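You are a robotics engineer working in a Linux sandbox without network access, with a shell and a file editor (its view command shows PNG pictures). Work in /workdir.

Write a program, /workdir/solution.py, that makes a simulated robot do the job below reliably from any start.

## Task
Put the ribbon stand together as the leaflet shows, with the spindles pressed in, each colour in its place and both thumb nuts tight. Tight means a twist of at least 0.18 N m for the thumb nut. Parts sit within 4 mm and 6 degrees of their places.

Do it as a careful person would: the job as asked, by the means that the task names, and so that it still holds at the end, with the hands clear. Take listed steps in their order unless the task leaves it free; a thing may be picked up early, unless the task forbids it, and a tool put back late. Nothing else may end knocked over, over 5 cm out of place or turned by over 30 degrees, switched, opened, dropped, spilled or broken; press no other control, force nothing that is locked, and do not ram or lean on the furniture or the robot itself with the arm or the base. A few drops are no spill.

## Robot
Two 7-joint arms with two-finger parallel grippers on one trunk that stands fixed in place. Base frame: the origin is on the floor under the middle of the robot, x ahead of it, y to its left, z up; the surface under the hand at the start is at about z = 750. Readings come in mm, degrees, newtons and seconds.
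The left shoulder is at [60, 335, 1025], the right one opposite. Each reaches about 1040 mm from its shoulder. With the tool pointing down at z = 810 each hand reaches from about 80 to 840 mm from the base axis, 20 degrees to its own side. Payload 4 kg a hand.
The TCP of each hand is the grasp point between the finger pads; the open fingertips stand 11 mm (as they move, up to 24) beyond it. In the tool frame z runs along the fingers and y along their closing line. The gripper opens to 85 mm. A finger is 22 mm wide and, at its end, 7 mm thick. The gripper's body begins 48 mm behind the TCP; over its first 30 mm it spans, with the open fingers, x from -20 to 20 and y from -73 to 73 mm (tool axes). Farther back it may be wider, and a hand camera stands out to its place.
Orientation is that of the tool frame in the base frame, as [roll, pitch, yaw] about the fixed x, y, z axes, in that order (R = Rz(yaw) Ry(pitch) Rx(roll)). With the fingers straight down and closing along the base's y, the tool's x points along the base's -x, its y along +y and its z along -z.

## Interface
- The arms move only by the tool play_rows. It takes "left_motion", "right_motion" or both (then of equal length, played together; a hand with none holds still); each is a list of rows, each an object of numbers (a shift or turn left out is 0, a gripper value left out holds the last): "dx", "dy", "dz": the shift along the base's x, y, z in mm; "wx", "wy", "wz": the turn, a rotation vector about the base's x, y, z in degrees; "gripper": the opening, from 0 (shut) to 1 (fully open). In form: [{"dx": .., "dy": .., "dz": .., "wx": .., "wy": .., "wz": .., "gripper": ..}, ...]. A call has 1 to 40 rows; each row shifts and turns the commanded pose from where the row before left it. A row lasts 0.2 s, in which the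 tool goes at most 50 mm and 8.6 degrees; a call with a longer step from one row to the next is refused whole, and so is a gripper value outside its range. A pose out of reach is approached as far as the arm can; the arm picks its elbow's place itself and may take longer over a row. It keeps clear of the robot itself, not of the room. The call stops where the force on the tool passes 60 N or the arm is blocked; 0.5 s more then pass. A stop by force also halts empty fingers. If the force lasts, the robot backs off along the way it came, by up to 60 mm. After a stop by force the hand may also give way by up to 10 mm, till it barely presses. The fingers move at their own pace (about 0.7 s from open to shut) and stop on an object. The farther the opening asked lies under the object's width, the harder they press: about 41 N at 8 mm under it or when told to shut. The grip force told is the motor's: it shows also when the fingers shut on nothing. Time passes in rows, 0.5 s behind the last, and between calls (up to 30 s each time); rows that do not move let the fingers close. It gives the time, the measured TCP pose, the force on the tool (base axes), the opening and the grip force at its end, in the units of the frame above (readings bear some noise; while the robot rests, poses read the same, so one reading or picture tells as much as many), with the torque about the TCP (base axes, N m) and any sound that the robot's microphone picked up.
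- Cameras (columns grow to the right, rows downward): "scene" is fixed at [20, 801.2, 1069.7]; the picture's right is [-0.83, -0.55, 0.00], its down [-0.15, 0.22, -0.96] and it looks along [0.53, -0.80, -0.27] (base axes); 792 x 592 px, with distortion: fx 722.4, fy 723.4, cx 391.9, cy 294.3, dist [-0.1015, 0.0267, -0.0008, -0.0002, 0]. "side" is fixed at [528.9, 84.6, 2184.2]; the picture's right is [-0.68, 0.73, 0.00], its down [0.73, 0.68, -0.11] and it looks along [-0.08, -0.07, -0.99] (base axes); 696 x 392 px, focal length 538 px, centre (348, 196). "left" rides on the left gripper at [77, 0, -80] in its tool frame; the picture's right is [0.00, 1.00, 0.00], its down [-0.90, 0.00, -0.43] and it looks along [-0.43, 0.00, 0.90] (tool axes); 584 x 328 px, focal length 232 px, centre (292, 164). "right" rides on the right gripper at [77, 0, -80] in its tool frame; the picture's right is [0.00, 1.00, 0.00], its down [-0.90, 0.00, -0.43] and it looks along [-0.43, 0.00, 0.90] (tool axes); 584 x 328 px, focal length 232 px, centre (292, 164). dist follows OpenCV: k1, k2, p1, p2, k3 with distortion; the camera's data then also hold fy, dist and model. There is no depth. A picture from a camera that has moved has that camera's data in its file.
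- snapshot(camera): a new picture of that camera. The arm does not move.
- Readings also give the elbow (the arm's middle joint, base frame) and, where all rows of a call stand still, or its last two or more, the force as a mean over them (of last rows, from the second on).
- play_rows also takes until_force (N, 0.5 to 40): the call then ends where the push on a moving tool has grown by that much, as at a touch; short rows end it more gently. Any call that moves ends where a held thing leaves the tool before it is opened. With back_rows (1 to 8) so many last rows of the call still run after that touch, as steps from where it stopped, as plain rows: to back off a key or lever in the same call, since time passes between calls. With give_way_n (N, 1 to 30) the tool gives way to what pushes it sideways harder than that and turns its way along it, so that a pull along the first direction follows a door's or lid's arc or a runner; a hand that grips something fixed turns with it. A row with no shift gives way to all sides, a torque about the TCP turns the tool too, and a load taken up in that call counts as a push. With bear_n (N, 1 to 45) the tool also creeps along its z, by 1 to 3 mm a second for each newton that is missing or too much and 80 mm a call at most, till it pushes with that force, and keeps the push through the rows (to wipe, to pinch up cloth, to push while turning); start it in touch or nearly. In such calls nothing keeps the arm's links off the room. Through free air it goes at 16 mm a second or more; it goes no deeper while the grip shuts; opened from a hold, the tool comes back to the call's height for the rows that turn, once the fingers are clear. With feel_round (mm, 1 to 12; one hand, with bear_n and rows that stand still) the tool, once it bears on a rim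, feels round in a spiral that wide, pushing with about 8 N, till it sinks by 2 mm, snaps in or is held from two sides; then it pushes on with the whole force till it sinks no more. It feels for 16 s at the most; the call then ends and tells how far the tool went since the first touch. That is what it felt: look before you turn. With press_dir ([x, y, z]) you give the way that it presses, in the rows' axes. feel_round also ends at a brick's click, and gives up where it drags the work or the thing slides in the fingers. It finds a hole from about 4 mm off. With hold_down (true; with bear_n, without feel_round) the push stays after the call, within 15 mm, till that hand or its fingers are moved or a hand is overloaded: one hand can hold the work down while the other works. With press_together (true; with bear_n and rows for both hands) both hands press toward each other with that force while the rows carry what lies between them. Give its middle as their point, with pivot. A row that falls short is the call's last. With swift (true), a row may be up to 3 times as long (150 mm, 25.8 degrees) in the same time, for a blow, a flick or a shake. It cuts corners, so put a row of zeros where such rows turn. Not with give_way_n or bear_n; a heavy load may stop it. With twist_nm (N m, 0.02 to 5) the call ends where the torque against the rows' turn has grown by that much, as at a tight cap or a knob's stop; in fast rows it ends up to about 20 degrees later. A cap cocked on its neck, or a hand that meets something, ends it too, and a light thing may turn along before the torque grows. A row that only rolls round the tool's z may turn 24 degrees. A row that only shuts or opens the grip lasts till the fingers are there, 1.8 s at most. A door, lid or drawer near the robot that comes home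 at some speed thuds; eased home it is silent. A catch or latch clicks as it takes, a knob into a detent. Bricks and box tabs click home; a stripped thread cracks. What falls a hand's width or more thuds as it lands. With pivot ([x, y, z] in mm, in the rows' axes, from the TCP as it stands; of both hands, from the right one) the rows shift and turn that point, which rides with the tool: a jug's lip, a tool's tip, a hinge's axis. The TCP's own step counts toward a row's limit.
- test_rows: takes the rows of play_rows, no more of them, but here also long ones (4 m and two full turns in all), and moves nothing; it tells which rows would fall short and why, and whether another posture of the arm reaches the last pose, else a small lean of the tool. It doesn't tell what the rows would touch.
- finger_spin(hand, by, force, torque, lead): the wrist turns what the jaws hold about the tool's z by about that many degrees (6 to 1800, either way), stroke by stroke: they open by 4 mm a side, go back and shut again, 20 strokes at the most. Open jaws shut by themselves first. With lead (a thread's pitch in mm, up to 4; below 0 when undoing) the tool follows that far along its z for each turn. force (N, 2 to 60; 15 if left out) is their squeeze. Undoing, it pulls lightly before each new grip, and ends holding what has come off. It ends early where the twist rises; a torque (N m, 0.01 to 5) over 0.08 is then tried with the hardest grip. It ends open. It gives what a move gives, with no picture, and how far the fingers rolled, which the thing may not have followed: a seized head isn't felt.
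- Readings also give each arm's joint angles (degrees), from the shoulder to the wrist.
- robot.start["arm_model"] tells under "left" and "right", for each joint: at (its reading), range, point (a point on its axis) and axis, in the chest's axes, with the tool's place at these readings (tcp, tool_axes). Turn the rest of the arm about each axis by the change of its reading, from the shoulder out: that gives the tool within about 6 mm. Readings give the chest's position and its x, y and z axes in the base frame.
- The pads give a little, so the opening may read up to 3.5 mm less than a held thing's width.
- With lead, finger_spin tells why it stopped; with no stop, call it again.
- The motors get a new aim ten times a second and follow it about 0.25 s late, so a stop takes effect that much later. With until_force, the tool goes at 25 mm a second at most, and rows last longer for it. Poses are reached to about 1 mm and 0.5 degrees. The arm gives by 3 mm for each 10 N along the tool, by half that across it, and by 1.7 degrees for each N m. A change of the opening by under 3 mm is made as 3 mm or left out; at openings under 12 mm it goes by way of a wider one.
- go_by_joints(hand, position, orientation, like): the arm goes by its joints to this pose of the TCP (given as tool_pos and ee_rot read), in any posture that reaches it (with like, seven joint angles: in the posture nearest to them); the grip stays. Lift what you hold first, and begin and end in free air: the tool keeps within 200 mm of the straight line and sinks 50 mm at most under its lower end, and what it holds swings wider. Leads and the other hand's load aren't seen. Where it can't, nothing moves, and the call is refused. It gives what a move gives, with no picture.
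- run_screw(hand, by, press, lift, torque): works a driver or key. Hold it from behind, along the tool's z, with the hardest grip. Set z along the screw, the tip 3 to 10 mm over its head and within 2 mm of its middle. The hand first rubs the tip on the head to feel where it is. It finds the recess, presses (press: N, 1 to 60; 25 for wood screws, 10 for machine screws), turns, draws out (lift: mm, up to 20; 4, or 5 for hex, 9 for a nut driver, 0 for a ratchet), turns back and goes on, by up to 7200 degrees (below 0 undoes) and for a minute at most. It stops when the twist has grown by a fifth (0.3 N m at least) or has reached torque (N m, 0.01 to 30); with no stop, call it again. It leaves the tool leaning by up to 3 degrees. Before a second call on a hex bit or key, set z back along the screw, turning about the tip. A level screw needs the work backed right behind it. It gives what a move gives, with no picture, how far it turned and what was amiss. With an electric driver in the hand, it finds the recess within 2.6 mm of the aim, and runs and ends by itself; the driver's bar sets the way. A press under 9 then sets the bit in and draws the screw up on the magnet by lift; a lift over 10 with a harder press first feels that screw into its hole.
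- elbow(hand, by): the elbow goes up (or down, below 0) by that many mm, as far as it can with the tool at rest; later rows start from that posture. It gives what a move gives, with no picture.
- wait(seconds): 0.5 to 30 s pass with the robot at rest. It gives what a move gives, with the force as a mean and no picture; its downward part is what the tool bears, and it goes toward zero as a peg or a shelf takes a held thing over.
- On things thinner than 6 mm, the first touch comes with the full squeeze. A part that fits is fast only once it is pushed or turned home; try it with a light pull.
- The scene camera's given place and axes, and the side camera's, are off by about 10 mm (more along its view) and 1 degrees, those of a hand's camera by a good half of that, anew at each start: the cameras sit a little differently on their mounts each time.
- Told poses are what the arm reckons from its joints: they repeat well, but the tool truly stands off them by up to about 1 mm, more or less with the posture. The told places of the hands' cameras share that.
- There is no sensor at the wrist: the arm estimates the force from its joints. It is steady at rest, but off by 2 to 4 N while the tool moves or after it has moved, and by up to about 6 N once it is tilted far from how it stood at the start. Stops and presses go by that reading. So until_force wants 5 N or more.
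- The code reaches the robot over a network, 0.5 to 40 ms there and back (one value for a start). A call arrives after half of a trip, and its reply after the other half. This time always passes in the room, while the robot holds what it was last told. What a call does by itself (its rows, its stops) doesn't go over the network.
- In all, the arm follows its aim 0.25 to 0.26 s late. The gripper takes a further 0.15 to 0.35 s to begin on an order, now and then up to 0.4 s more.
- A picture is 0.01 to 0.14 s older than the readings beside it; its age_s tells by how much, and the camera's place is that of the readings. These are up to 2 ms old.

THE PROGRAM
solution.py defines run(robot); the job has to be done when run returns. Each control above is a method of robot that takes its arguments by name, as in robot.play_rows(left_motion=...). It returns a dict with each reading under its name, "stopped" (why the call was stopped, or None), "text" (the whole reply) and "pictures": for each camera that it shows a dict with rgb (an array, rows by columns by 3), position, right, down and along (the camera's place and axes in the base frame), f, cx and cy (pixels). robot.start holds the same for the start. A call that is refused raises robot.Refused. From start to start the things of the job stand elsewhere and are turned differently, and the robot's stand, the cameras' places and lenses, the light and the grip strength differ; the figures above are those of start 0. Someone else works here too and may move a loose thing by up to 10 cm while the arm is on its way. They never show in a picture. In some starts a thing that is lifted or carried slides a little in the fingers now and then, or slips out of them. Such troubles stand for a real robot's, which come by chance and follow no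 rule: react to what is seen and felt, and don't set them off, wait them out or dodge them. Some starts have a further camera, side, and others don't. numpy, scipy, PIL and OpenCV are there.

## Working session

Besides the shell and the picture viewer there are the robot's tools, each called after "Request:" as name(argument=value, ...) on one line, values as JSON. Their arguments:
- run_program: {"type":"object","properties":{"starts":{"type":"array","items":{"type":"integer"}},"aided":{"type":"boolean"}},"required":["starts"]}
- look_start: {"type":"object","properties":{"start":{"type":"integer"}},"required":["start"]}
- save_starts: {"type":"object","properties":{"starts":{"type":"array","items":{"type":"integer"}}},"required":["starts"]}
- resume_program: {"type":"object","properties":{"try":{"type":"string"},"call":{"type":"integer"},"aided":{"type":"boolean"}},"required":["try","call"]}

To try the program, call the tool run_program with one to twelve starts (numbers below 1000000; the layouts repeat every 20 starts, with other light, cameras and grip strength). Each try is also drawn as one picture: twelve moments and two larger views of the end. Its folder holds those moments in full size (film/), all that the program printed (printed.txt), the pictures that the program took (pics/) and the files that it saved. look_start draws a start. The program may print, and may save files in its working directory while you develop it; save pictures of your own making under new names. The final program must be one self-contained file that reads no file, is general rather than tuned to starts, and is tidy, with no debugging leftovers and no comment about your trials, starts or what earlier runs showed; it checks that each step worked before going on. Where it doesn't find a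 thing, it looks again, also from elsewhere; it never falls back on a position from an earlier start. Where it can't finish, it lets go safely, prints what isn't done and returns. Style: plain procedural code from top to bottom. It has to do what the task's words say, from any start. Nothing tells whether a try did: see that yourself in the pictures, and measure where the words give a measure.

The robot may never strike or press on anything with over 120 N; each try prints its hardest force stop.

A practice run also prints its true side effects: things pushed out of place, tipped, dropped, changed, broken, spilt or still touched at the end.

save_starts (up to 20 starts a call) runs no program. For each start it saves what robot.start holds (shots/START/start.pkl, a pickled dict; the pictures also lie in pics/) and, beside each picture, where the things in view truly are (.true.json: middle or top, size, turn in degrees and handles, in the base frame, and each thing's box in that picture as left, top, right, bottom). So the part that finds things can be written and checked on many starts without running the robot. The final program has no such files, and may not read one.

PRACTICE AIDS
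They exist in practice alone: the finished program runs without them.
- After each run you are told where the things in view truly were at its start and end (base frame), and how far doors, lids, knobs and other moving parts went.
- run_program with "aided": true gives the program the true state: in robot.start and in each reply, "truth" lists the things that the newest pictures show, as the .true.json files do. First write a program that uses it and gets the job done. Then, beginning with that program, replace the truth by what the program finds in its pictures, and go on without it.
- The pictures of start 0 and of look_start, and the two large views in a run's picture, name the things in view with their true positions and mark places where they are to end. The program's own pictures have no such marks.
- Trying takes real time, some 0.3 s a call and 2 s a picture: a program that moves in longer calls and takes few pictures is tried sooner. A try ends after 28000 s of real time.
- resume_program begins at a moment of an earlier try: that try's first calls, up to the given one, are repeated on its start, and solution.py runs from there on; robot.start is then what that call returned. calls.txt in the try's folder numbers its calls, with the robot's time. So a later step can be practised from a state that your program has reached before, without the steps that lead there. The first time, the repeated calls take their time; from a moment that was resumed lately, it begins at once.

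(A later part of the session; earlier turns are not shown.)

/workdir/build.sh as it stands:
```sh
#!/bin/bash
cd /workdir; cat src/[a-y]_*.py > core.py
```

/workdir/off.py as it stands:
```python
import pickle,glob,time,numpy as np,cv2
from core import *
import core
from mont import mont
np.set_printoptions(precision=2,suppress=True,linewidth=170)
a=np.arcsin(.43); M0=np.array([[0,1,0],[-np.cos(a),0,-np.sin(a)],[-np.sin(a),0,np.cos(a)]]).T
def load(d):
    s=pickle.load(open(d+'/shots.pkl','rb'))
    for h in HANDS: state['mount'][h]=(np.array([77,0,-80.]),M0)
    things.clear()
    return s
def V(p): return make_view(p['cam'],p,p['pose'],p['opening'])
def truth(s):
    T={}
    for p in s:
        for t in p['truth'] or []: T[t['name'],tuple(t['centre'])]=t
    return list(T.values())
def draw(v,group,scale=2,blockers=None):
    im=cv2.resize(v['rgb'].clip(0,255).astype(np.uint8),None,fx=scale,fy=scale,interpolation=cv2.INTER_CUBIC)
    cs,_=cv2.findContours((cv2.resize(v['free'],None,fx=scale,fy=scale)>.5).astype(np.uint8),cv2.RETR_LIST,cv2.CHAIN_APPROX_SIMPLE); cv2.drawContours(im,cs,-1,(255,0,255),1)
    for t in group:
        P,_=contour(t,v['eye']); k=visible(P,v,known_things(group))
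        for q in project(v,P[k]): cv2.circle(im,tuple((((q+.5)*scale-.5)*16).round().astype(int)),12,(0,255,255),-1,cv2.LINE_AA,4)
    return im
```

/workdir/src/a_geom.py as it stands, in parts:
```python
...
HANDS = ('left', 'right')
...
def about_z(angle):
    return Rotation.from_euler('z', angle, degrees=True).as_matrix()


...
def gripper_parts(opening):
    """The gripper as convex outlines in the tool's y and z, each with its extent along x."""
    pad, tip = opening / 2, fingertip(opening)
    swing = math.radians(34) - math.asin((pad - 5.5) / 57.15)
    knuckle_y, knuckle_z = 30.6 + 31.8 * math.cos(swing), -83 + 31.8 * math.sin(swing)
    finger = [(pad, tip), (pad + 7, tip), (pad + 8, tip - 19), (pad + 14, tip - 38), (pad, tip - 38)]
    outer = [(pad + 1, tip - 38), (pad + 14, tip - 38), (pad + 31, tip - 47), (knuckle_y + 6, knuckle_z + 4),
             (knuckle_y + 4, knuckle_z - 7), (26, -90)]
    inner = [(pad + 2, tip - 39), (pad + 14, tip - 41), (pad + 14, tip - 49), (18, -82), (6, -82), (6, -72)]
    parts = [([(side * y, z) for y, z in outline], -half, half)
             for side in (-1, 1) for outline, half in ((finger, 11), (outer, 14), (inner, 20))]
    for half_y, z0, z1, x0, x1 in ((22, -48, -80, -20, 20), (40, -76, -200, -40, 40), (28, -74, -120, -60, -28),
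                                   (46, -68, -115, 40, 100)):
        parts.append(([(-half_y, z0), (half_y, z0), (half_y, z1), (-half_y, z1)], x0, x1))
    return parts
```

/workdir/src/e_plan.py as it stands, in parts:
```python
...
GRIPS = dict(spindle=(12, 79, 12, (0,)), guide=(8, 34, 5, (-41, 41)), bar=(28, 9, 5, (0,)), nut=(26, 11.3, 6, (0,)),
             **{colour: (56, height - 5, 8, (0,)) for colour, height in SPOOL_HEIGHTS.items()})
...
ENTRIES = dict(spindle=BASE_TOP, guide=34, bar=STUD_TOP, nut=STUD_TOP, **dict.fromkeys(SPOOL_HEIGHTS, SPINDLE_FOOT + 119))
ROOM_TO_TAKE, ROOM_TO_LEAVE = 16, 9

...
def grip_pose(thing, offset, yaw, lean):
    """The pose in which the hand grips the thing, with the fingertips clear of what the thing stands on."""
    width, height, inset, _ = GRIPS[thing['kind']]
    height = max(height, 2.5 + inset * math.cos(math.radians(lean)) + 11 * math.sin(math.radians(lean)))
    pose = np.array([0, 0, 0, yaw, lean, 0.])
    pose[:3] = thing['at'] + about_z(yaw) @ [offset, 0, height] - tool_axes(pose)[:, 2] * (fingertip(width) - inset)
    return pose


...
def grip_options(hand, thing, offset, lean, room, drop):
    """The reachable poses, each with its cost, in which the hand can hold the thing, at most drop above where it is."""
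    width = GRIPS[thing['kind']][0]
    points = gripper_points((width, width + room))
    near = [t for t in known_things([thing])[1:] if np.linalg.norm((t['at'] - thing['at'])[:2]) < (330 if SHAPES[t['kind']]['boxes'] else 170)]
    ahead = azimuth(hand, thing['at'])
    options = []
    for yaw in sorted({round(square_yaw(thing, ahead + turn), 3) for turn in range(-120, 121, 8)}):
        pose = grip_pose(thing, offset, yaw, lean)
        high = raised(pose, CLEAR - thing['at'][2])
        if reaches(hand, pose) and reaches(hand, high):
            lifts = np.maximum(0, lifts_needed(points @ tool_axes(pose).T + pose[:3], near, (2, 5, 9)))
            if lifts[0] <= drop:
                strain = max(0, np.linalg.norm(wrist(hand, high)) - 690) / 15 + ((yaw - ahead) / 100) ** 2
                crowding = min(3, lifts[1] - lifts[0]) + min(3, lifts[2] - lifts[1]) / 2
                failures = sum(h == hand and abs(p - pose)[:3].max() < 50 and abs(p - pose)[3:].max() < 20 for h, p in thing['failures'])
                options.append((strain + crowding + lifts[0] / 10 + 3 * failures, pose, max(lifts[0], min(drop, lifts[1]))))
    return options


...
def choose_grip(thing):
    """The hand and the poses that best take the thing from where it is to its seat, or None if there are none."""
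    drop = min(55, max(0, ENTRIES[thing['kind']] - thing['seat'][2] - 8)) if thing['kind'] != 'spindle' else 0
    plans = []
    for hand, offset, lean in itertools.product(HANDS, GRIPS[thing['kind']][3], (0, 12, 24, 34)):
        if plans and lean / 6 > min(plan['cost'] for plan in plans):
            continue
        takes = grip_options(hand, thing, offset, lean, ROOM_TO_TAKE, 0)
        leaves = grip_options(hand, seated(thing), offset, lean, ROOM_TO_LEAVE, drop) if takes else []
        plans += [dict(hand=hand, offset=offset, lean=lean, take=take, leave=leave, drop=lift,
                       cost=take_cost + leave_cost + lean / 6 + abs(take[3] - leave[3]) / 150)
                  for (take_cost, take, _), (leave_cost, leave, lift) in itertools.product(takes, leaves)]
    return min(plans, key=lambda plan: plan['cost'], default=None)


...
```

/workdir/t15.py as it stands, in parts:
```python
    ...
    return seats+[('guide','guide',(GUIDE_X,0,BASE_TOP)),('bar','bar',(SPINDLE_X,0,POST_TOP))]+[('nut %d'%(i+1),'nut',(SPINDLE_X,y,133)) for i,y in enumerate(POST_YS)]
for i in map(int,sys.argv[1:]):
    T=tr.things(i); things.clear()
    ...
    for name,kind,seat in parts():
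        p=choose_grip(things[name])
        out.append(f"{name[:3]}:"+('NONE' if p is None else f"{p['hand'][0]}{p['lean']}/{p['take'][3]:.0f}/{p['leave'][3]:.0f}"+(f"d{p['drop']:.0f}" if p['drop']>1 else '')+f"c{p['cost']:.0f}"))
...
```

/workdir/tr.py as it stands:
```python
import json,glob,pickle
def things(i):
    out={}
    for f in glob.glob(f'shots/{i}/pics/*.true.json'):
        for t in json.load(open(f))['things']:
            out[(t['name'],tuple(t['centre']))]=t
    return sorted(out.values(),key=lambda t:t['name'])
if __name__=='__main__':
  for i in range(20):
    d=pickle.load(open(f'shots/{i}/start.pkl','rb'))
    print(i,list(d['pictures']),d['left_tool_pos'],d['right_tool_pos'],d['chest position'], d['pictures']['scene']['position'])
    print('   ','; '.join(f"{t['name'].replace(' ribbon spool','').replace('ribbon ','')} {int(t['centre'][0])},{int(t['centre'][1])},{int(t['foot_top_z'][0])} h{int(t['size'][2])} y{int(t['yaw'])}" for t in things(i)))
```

View /workdir/v/m.png

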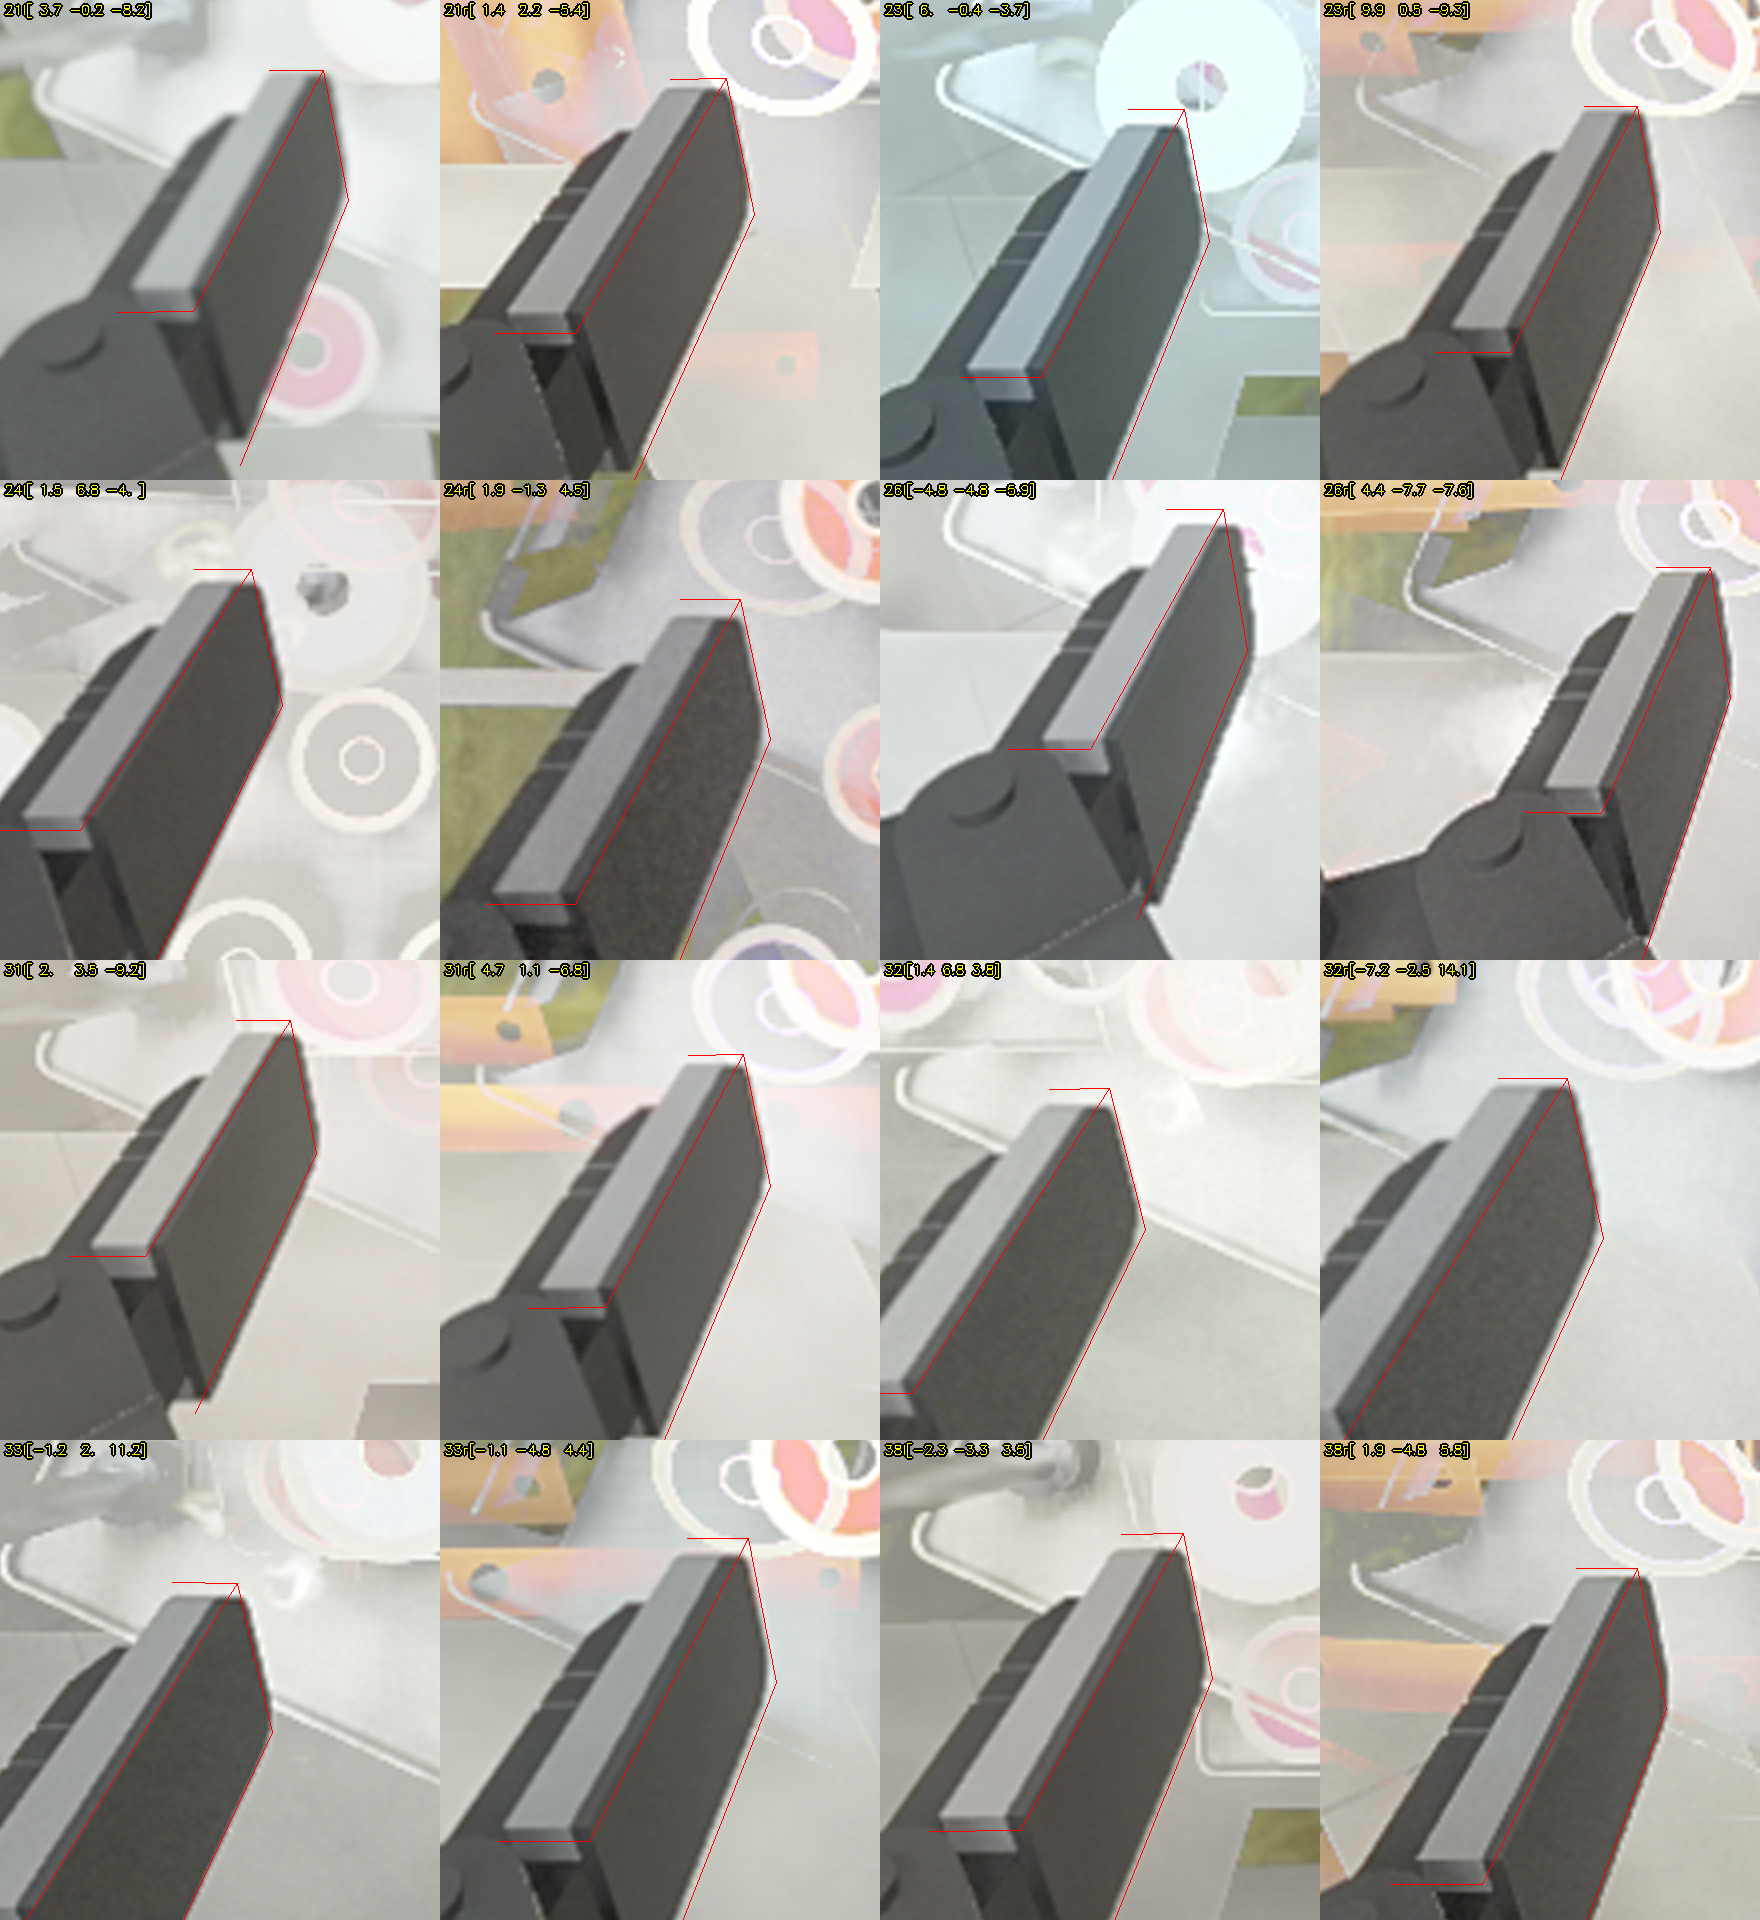

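```bash
cd /workdir && sed -e "s/        p=choose_grip(things\[name\])/        if kind=='guide': diag(things[name])\n        p=None if kind!='guide' else choose_grip(things[name])/" -e "s/^for i in map/def diag(g):\n    t=seated(g); pts=gripper_points((8,15))\n    for h in HANDS:\n      for lean in (0,12,24,34):\n        o=[]\n        for off in (-61,-51,-41,-31,-21,21,31,41,51,61):\n            y=square_yaw(t,azimuth(h,t['at'])); p=grip_pose(t,off,y,lean); pk=grip_pose(g,off,square_yaw(g,azimuth(h,g['at'])),lean)\n            l=lifts_needed(pts@tool_axes(p).T+p[:3],[u for u in things.values() if u is not g],(1,))[0]\n            o.append(f'{off}:{l:.0f}|{np.linalg.norm(wrist(h,raised(p,128))):.0f},{np.linalg.norm(wrist(h,raised(pk,145))):.0f}')\n        print(h[0],lean,' '.join(o))\nfor i in map/" t15.py > t18.py; python3 t18.py 11 12 | cut -c1-190
```

```text
l 0 -61:16|666,859 -51:13|674,865 -41:-9|683,872 -31:13|691,879 -21:16|699,886 21:16|734,917 31:13|743,924 41:-9|751,931 51:13|760,939 61:16|768,946
l 12 -61:20|610,811 -51:20|617,818 -41:17|625,824 -31:2|633,831 -21:11|641,837 21:20|675,866 31:20|683,873 41:17|691,880 51:2|700,887 61:11|708,894
l 24 -61:25|552,765 -51:25|560,771 -41:25|567,777 -31:20|575,783 -21:8|582,789 21:25|615,816 31:25|623,823 41:25|631,829 51:20|639,836 61:8|647,843
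l 34 -61:30|506,729 -51:30|513,734 -41:30|520,740 -31:28|528,746 -21:21|535,752 21:30|567,777 31:30|574,783 41:30|582,790 51:28|590,796 61:21|598,803
r 0 -61:16|716,626 -51:13|724,625 -41:-9|733,625 -31:13|741,625 -21:16|749,625 21:16|784,626 31:13|792,627 41:-9|801,628 51:13|809,629 61:16|818,630
r 12 -61:20|660,631 -51:20|668,630 -41:17|676,628 -31:2|684,627 -21:11|692,626 21:20|725,623 31:20|733,622 41:17|741,622 51:2|750,622 61:11|758,622
r 24 -61:25|604,639 -51:25|611,636 -41:25|619,634 -31:20|626,631 -21:8|634,629 21:25|666,621 31:25|674,620 41:25|682,619 51:20|690,618 61:8|698,617
r 34 -61:30|559,646 -51:30|566,643 -41:30|573,639 -31:28|580,636 -21:21|588,633 21:30|619,622 31:30|627,620 41:30|634,618 51:28|642,616 61:21|650,614
11 [678.  13.] -87 0s spi:NONE spi:NONE spi:NONE whi:NONE yel:NONE bla:NONE red:NONE gre:NONE ora:NONE pin:NONE pur:NONE blu:NONE bro:NONE gui:NONE bar:NONE nut:NONE T:l34/80 nut:NONE T:r0/1
l 0 -61:16|623,802 -51:13|625,808 -41:-9|627,814 -31:13|630,820 -21:16|632,825 21:16|644,851 31:13|648,857 41:-9|651,863 51:13|655,870 61:16|658,876
l 12 -61:20|610,764 -51:20|611,769 -41:17|612,774 -31:2|614,780 -21:11|615,785 21:20|623,808 31:20|625,814 41:17|628,820 51:2|631,826 61:11|633,832
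l 24 -61:25|600,728 -51:25|600,732 -41:25|600,737 -31:20|600,741 -21:8|601,746 21:25|604,767 31:25|606,772 41:25|607,777 51:20|609,783 61:8|611,788
l 34 -61:30|594,700 -51:30|593,704 -41:30|592,708 -31:28|592,712 -21:21|591,716 21:30|591,735 31:30|592,740 41:30|593,744 51:28|593,749 61:21|594,754
r 0 -61:16|743,674 -51:13|749,676 -41:-9|755,677 -31:13|761,679 -21:16|767,681 21:16|793,691 31:13|799,694 41:-9|806,697 51:13|812,700 61:16|819,703
r 12 -61:20|704,665 -51:20|709,665 -41:17|715,666 -31:2|720,667 -21:11|725,668 21:20|749,674 31:20|755,676 41:17|761,677 51:2|767,680 61:11|773,682
r 24 -61:25|667,658 -51:25|671,657 -41:25|676,657 -31:20|680,657 -21:8|685,657 21:25|706,659 31:25|712,660 41:25|717,661 51:20|722,662 61:8|728,663
r 34 -61:30|638,654 -51:30|642,653 -41:30|646,652 -31:28|650,651 -21:21|654,650 21:30|673,649 31:30|678,649 41:30|683,649 51:28|688,649 61:21|693,650
12 [665. 150.] 0 0s spi:NONE spi:NONE spi:NONE whi:NONE yel:NONE bla:NONE red:NONE gre:NONE ora:NONE pin:NONE pur:NONE blu:NONE bro:NONE gui:NONE bar:NONE nut:NONE T:l0/150 nut:NONE T:l20/15
```

```bash
cd /workdir && python3 - <<'E'
s=open('src/a_geom.py').read()
s=s.replace("(pad + 31, tip - 47), (knuckle_y + 6","(pad + 30, tip - 48), (knuckle_y + 6").replace("(outer, 14)","(outer, 13)")
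open('src/a_geom.py','w').write(s)
s=open('src/e_plan.py').read()
s=s.replace("""    pose = np.array([0, 0, 0, yaw, lean, 0.])
    pose[:3] = thing['at'] + about_z(yaw)""","""    if offset:  # The finger links, 47 mm up, have to pass between two spools.
        offset += 47 * math.tan(math.radians(lean))
    pose = np.array([0, 0, 0, yaw, lean, 0.])
    pose[:3] = thing['at'] + about_z(yaw)""")
s=s.replace("near, (2, 5, 9))","near, (1.2, 4.5, 9))").replace("ROOM_TO_TAKE, ROOM_TO_LEAVE = 16, 9","ROOM_TO_TAKE, ROOM_TO_LEAVE = 16, 8")
s=s.replace("itertools.product(HANDS, GRIPS[thing['kind']][3], (0, 12, 24, 34))","itertools.product(HANDS, GRIPS[thing['kind']][3], (0, 8, 15, 24, 34))")
open('src/e_plan.py','w').write(s)
E
./build.sh; export OMP_NUM_THREADS=1; (python3 t15.py 0 1 2 3 4 5 6 7 8 9 > v/a.txt 2>&1 &  python3 t15.py 10 11 12 13 14 15 16 17 18 19 > v/b.txt 2>&1; wait); cat v/a.txt v/b.txt | grep -o "gui:.*" | cat -n; grep -c NONE v/a.txt v/b.txt; python3 - <<'E'
import pickle
for i in range(0,20,2):
    d=pickle.load(open(f'/workdir/shots/{i}/start.pkl','rb')); print(d['left_tool_pos'],d['right_tool_pos'],end=' ')
E
```

```text
     1	gui:r0/90/90d3c5 bar:r0/88/90c2 nut:l0/-11/-15c0 T:l0/150 nut:l0/-1/-13c1 T:r0/150
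     2	gui:r0/90/16d3c6 bar:r0/90/16c5 nut:l8/-13/-15c1 T:l0/150 nut:l0/-26/-26c0 T:r0/150
     3	gui:r0/90/90d3c5 bar:r0/96/90c2 nut:l0/-13/-10c0 T:l0/150 nut:l0/-2/-9c0 T:r0/150
     4	gui:r0/87/90d3c5 bar:l0/-88/-90c2 nut:l0/-19/-21c0 T:l0/150 nut:l8/1/-26c2 T:r0/150
     5	gui:l0/-90/1d3c5 bar:l0/-84/1c2 nut:l0/-9/-13c0 T:l0/150 nut:l0/-5/-9c0 T:l0/150
     6	gui:r0/90/90d3c5 bar:r0/86/90c2 nut:l0/-19/-15c0 T:l0/150 nut:l0/-8/-13c1 T:r0/150
     7	gui:r0/90/90d3c6 bar:l0/-88/-90c4 nut:l0/-12/-14c0 T:l0/150 nut:l15/0/-34c3 T:r0/150
     8	gui:r0/90/90d3c5 bar:r0/89/90c3 nut:l0/-9/-12c0 T:l0/150 nut:l15/2/-23c3 T:r0/150
     9	gui:r0/90/90d3c5 bar:l0/-86/-90c2 nut:l0/-8/-10c0 T:l0/150 nut:l8/-3/-9c1 T:r0/150
    10	gui:r0/90/90d3c5 bar:l0/-90/-90c2 nut:l0/-7/-11c0 T:l0/150 nut:l0/-4/-3c0 T:r0/150
    11	gui:r0/88/90d3c5 bar:l0/-92/-90c2 nut:l0/-8/-10c0 T:l0/150 nut:l8/-3/-9c1 T:r0/150
    12	gui:r8/90/3d5c8 bar:r8/89/3c4 nut:l24/-25/-24c6 T:l34/80 nut:l0/-22/-19c0 T:r0/150
    13	gui:r15/90/90d6c9 bar:l0/-91/-90c3 nut:l0/5/3c0 T:l0/150 nut:l8/2/-3c1 T:l20/150
    14	gui:r15/90/-12d6c11 bar:l8/-89/-12c4 nut:r34/39/40c6 T:r34/90 nut:l0/-17/-14c0 T:l0/150
    15	gui:r0/90/90d3c6 bar:l0/-90/-90c4 nut:l0/-4/-6c0 T:l0/150 nut:l15/0/-34c3 T:r0/150
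    16	gui:r0/90/90d3c5 bar:r0/81/90c3 nut:l0/-18/-20c0 T:l0/150 nut:l15/2/-23c3 T:r0/150
    17	gui:r8/90/90d5c8 bar:l0/-90/-90c3 nut:l0/0/-1c0 T:l0/150 nut:l15/-3/-7c3 T:r20/150
    18	gui:r0/90/90d3c5 bar:l0/-89/-90c2 nut:l0/-7/-11c0 T:l0/150 nut:l0/-4/-3c0 T:r0/150
    19	gui:r0/90/90d3c5 bar:r0/87/90c2 nut:l0/-18/-21c0 T:l0/150 nut:l8/1/-26c2 T:r0/150
    20	gui:r8/90/90d5c7 bar:l0/-86/-90c2 nut:l0/5/3c0 T:l0/150 nut:l0/58/3c1 T:l0/150
v/a.txt:0
v/b.txt:0
[437.4, 143.3, 1050.5] [497.9, -374.1, 1069.7] [436.4, 144.9, 1064.0] [501.8, -207.4, 1006.1] [466.9, 278.2, 1044.5] [512.6, -180.5, 1018.4] [513.9, 178.1, 1004.1] [481.9, -252.0, 1080.9] [466.7, 278.9, 1067.0] [421.7, -184.3, 1070.0] [502.4, 205.4, 1046.9] [511.5, -183.2, 1040.9] [524.4, 344.2, 1009.9] [445.9, -114.4, 1093.8] [429.8, 163.9, 1093.2] [496.0, -222.4, 1029.3] [472.6, 268.0, 1018.6] [421.6, -183.3, 1095.1] [451.7, 85.0, 1033.7] [467.7, -276.7, 1098.8] 
```

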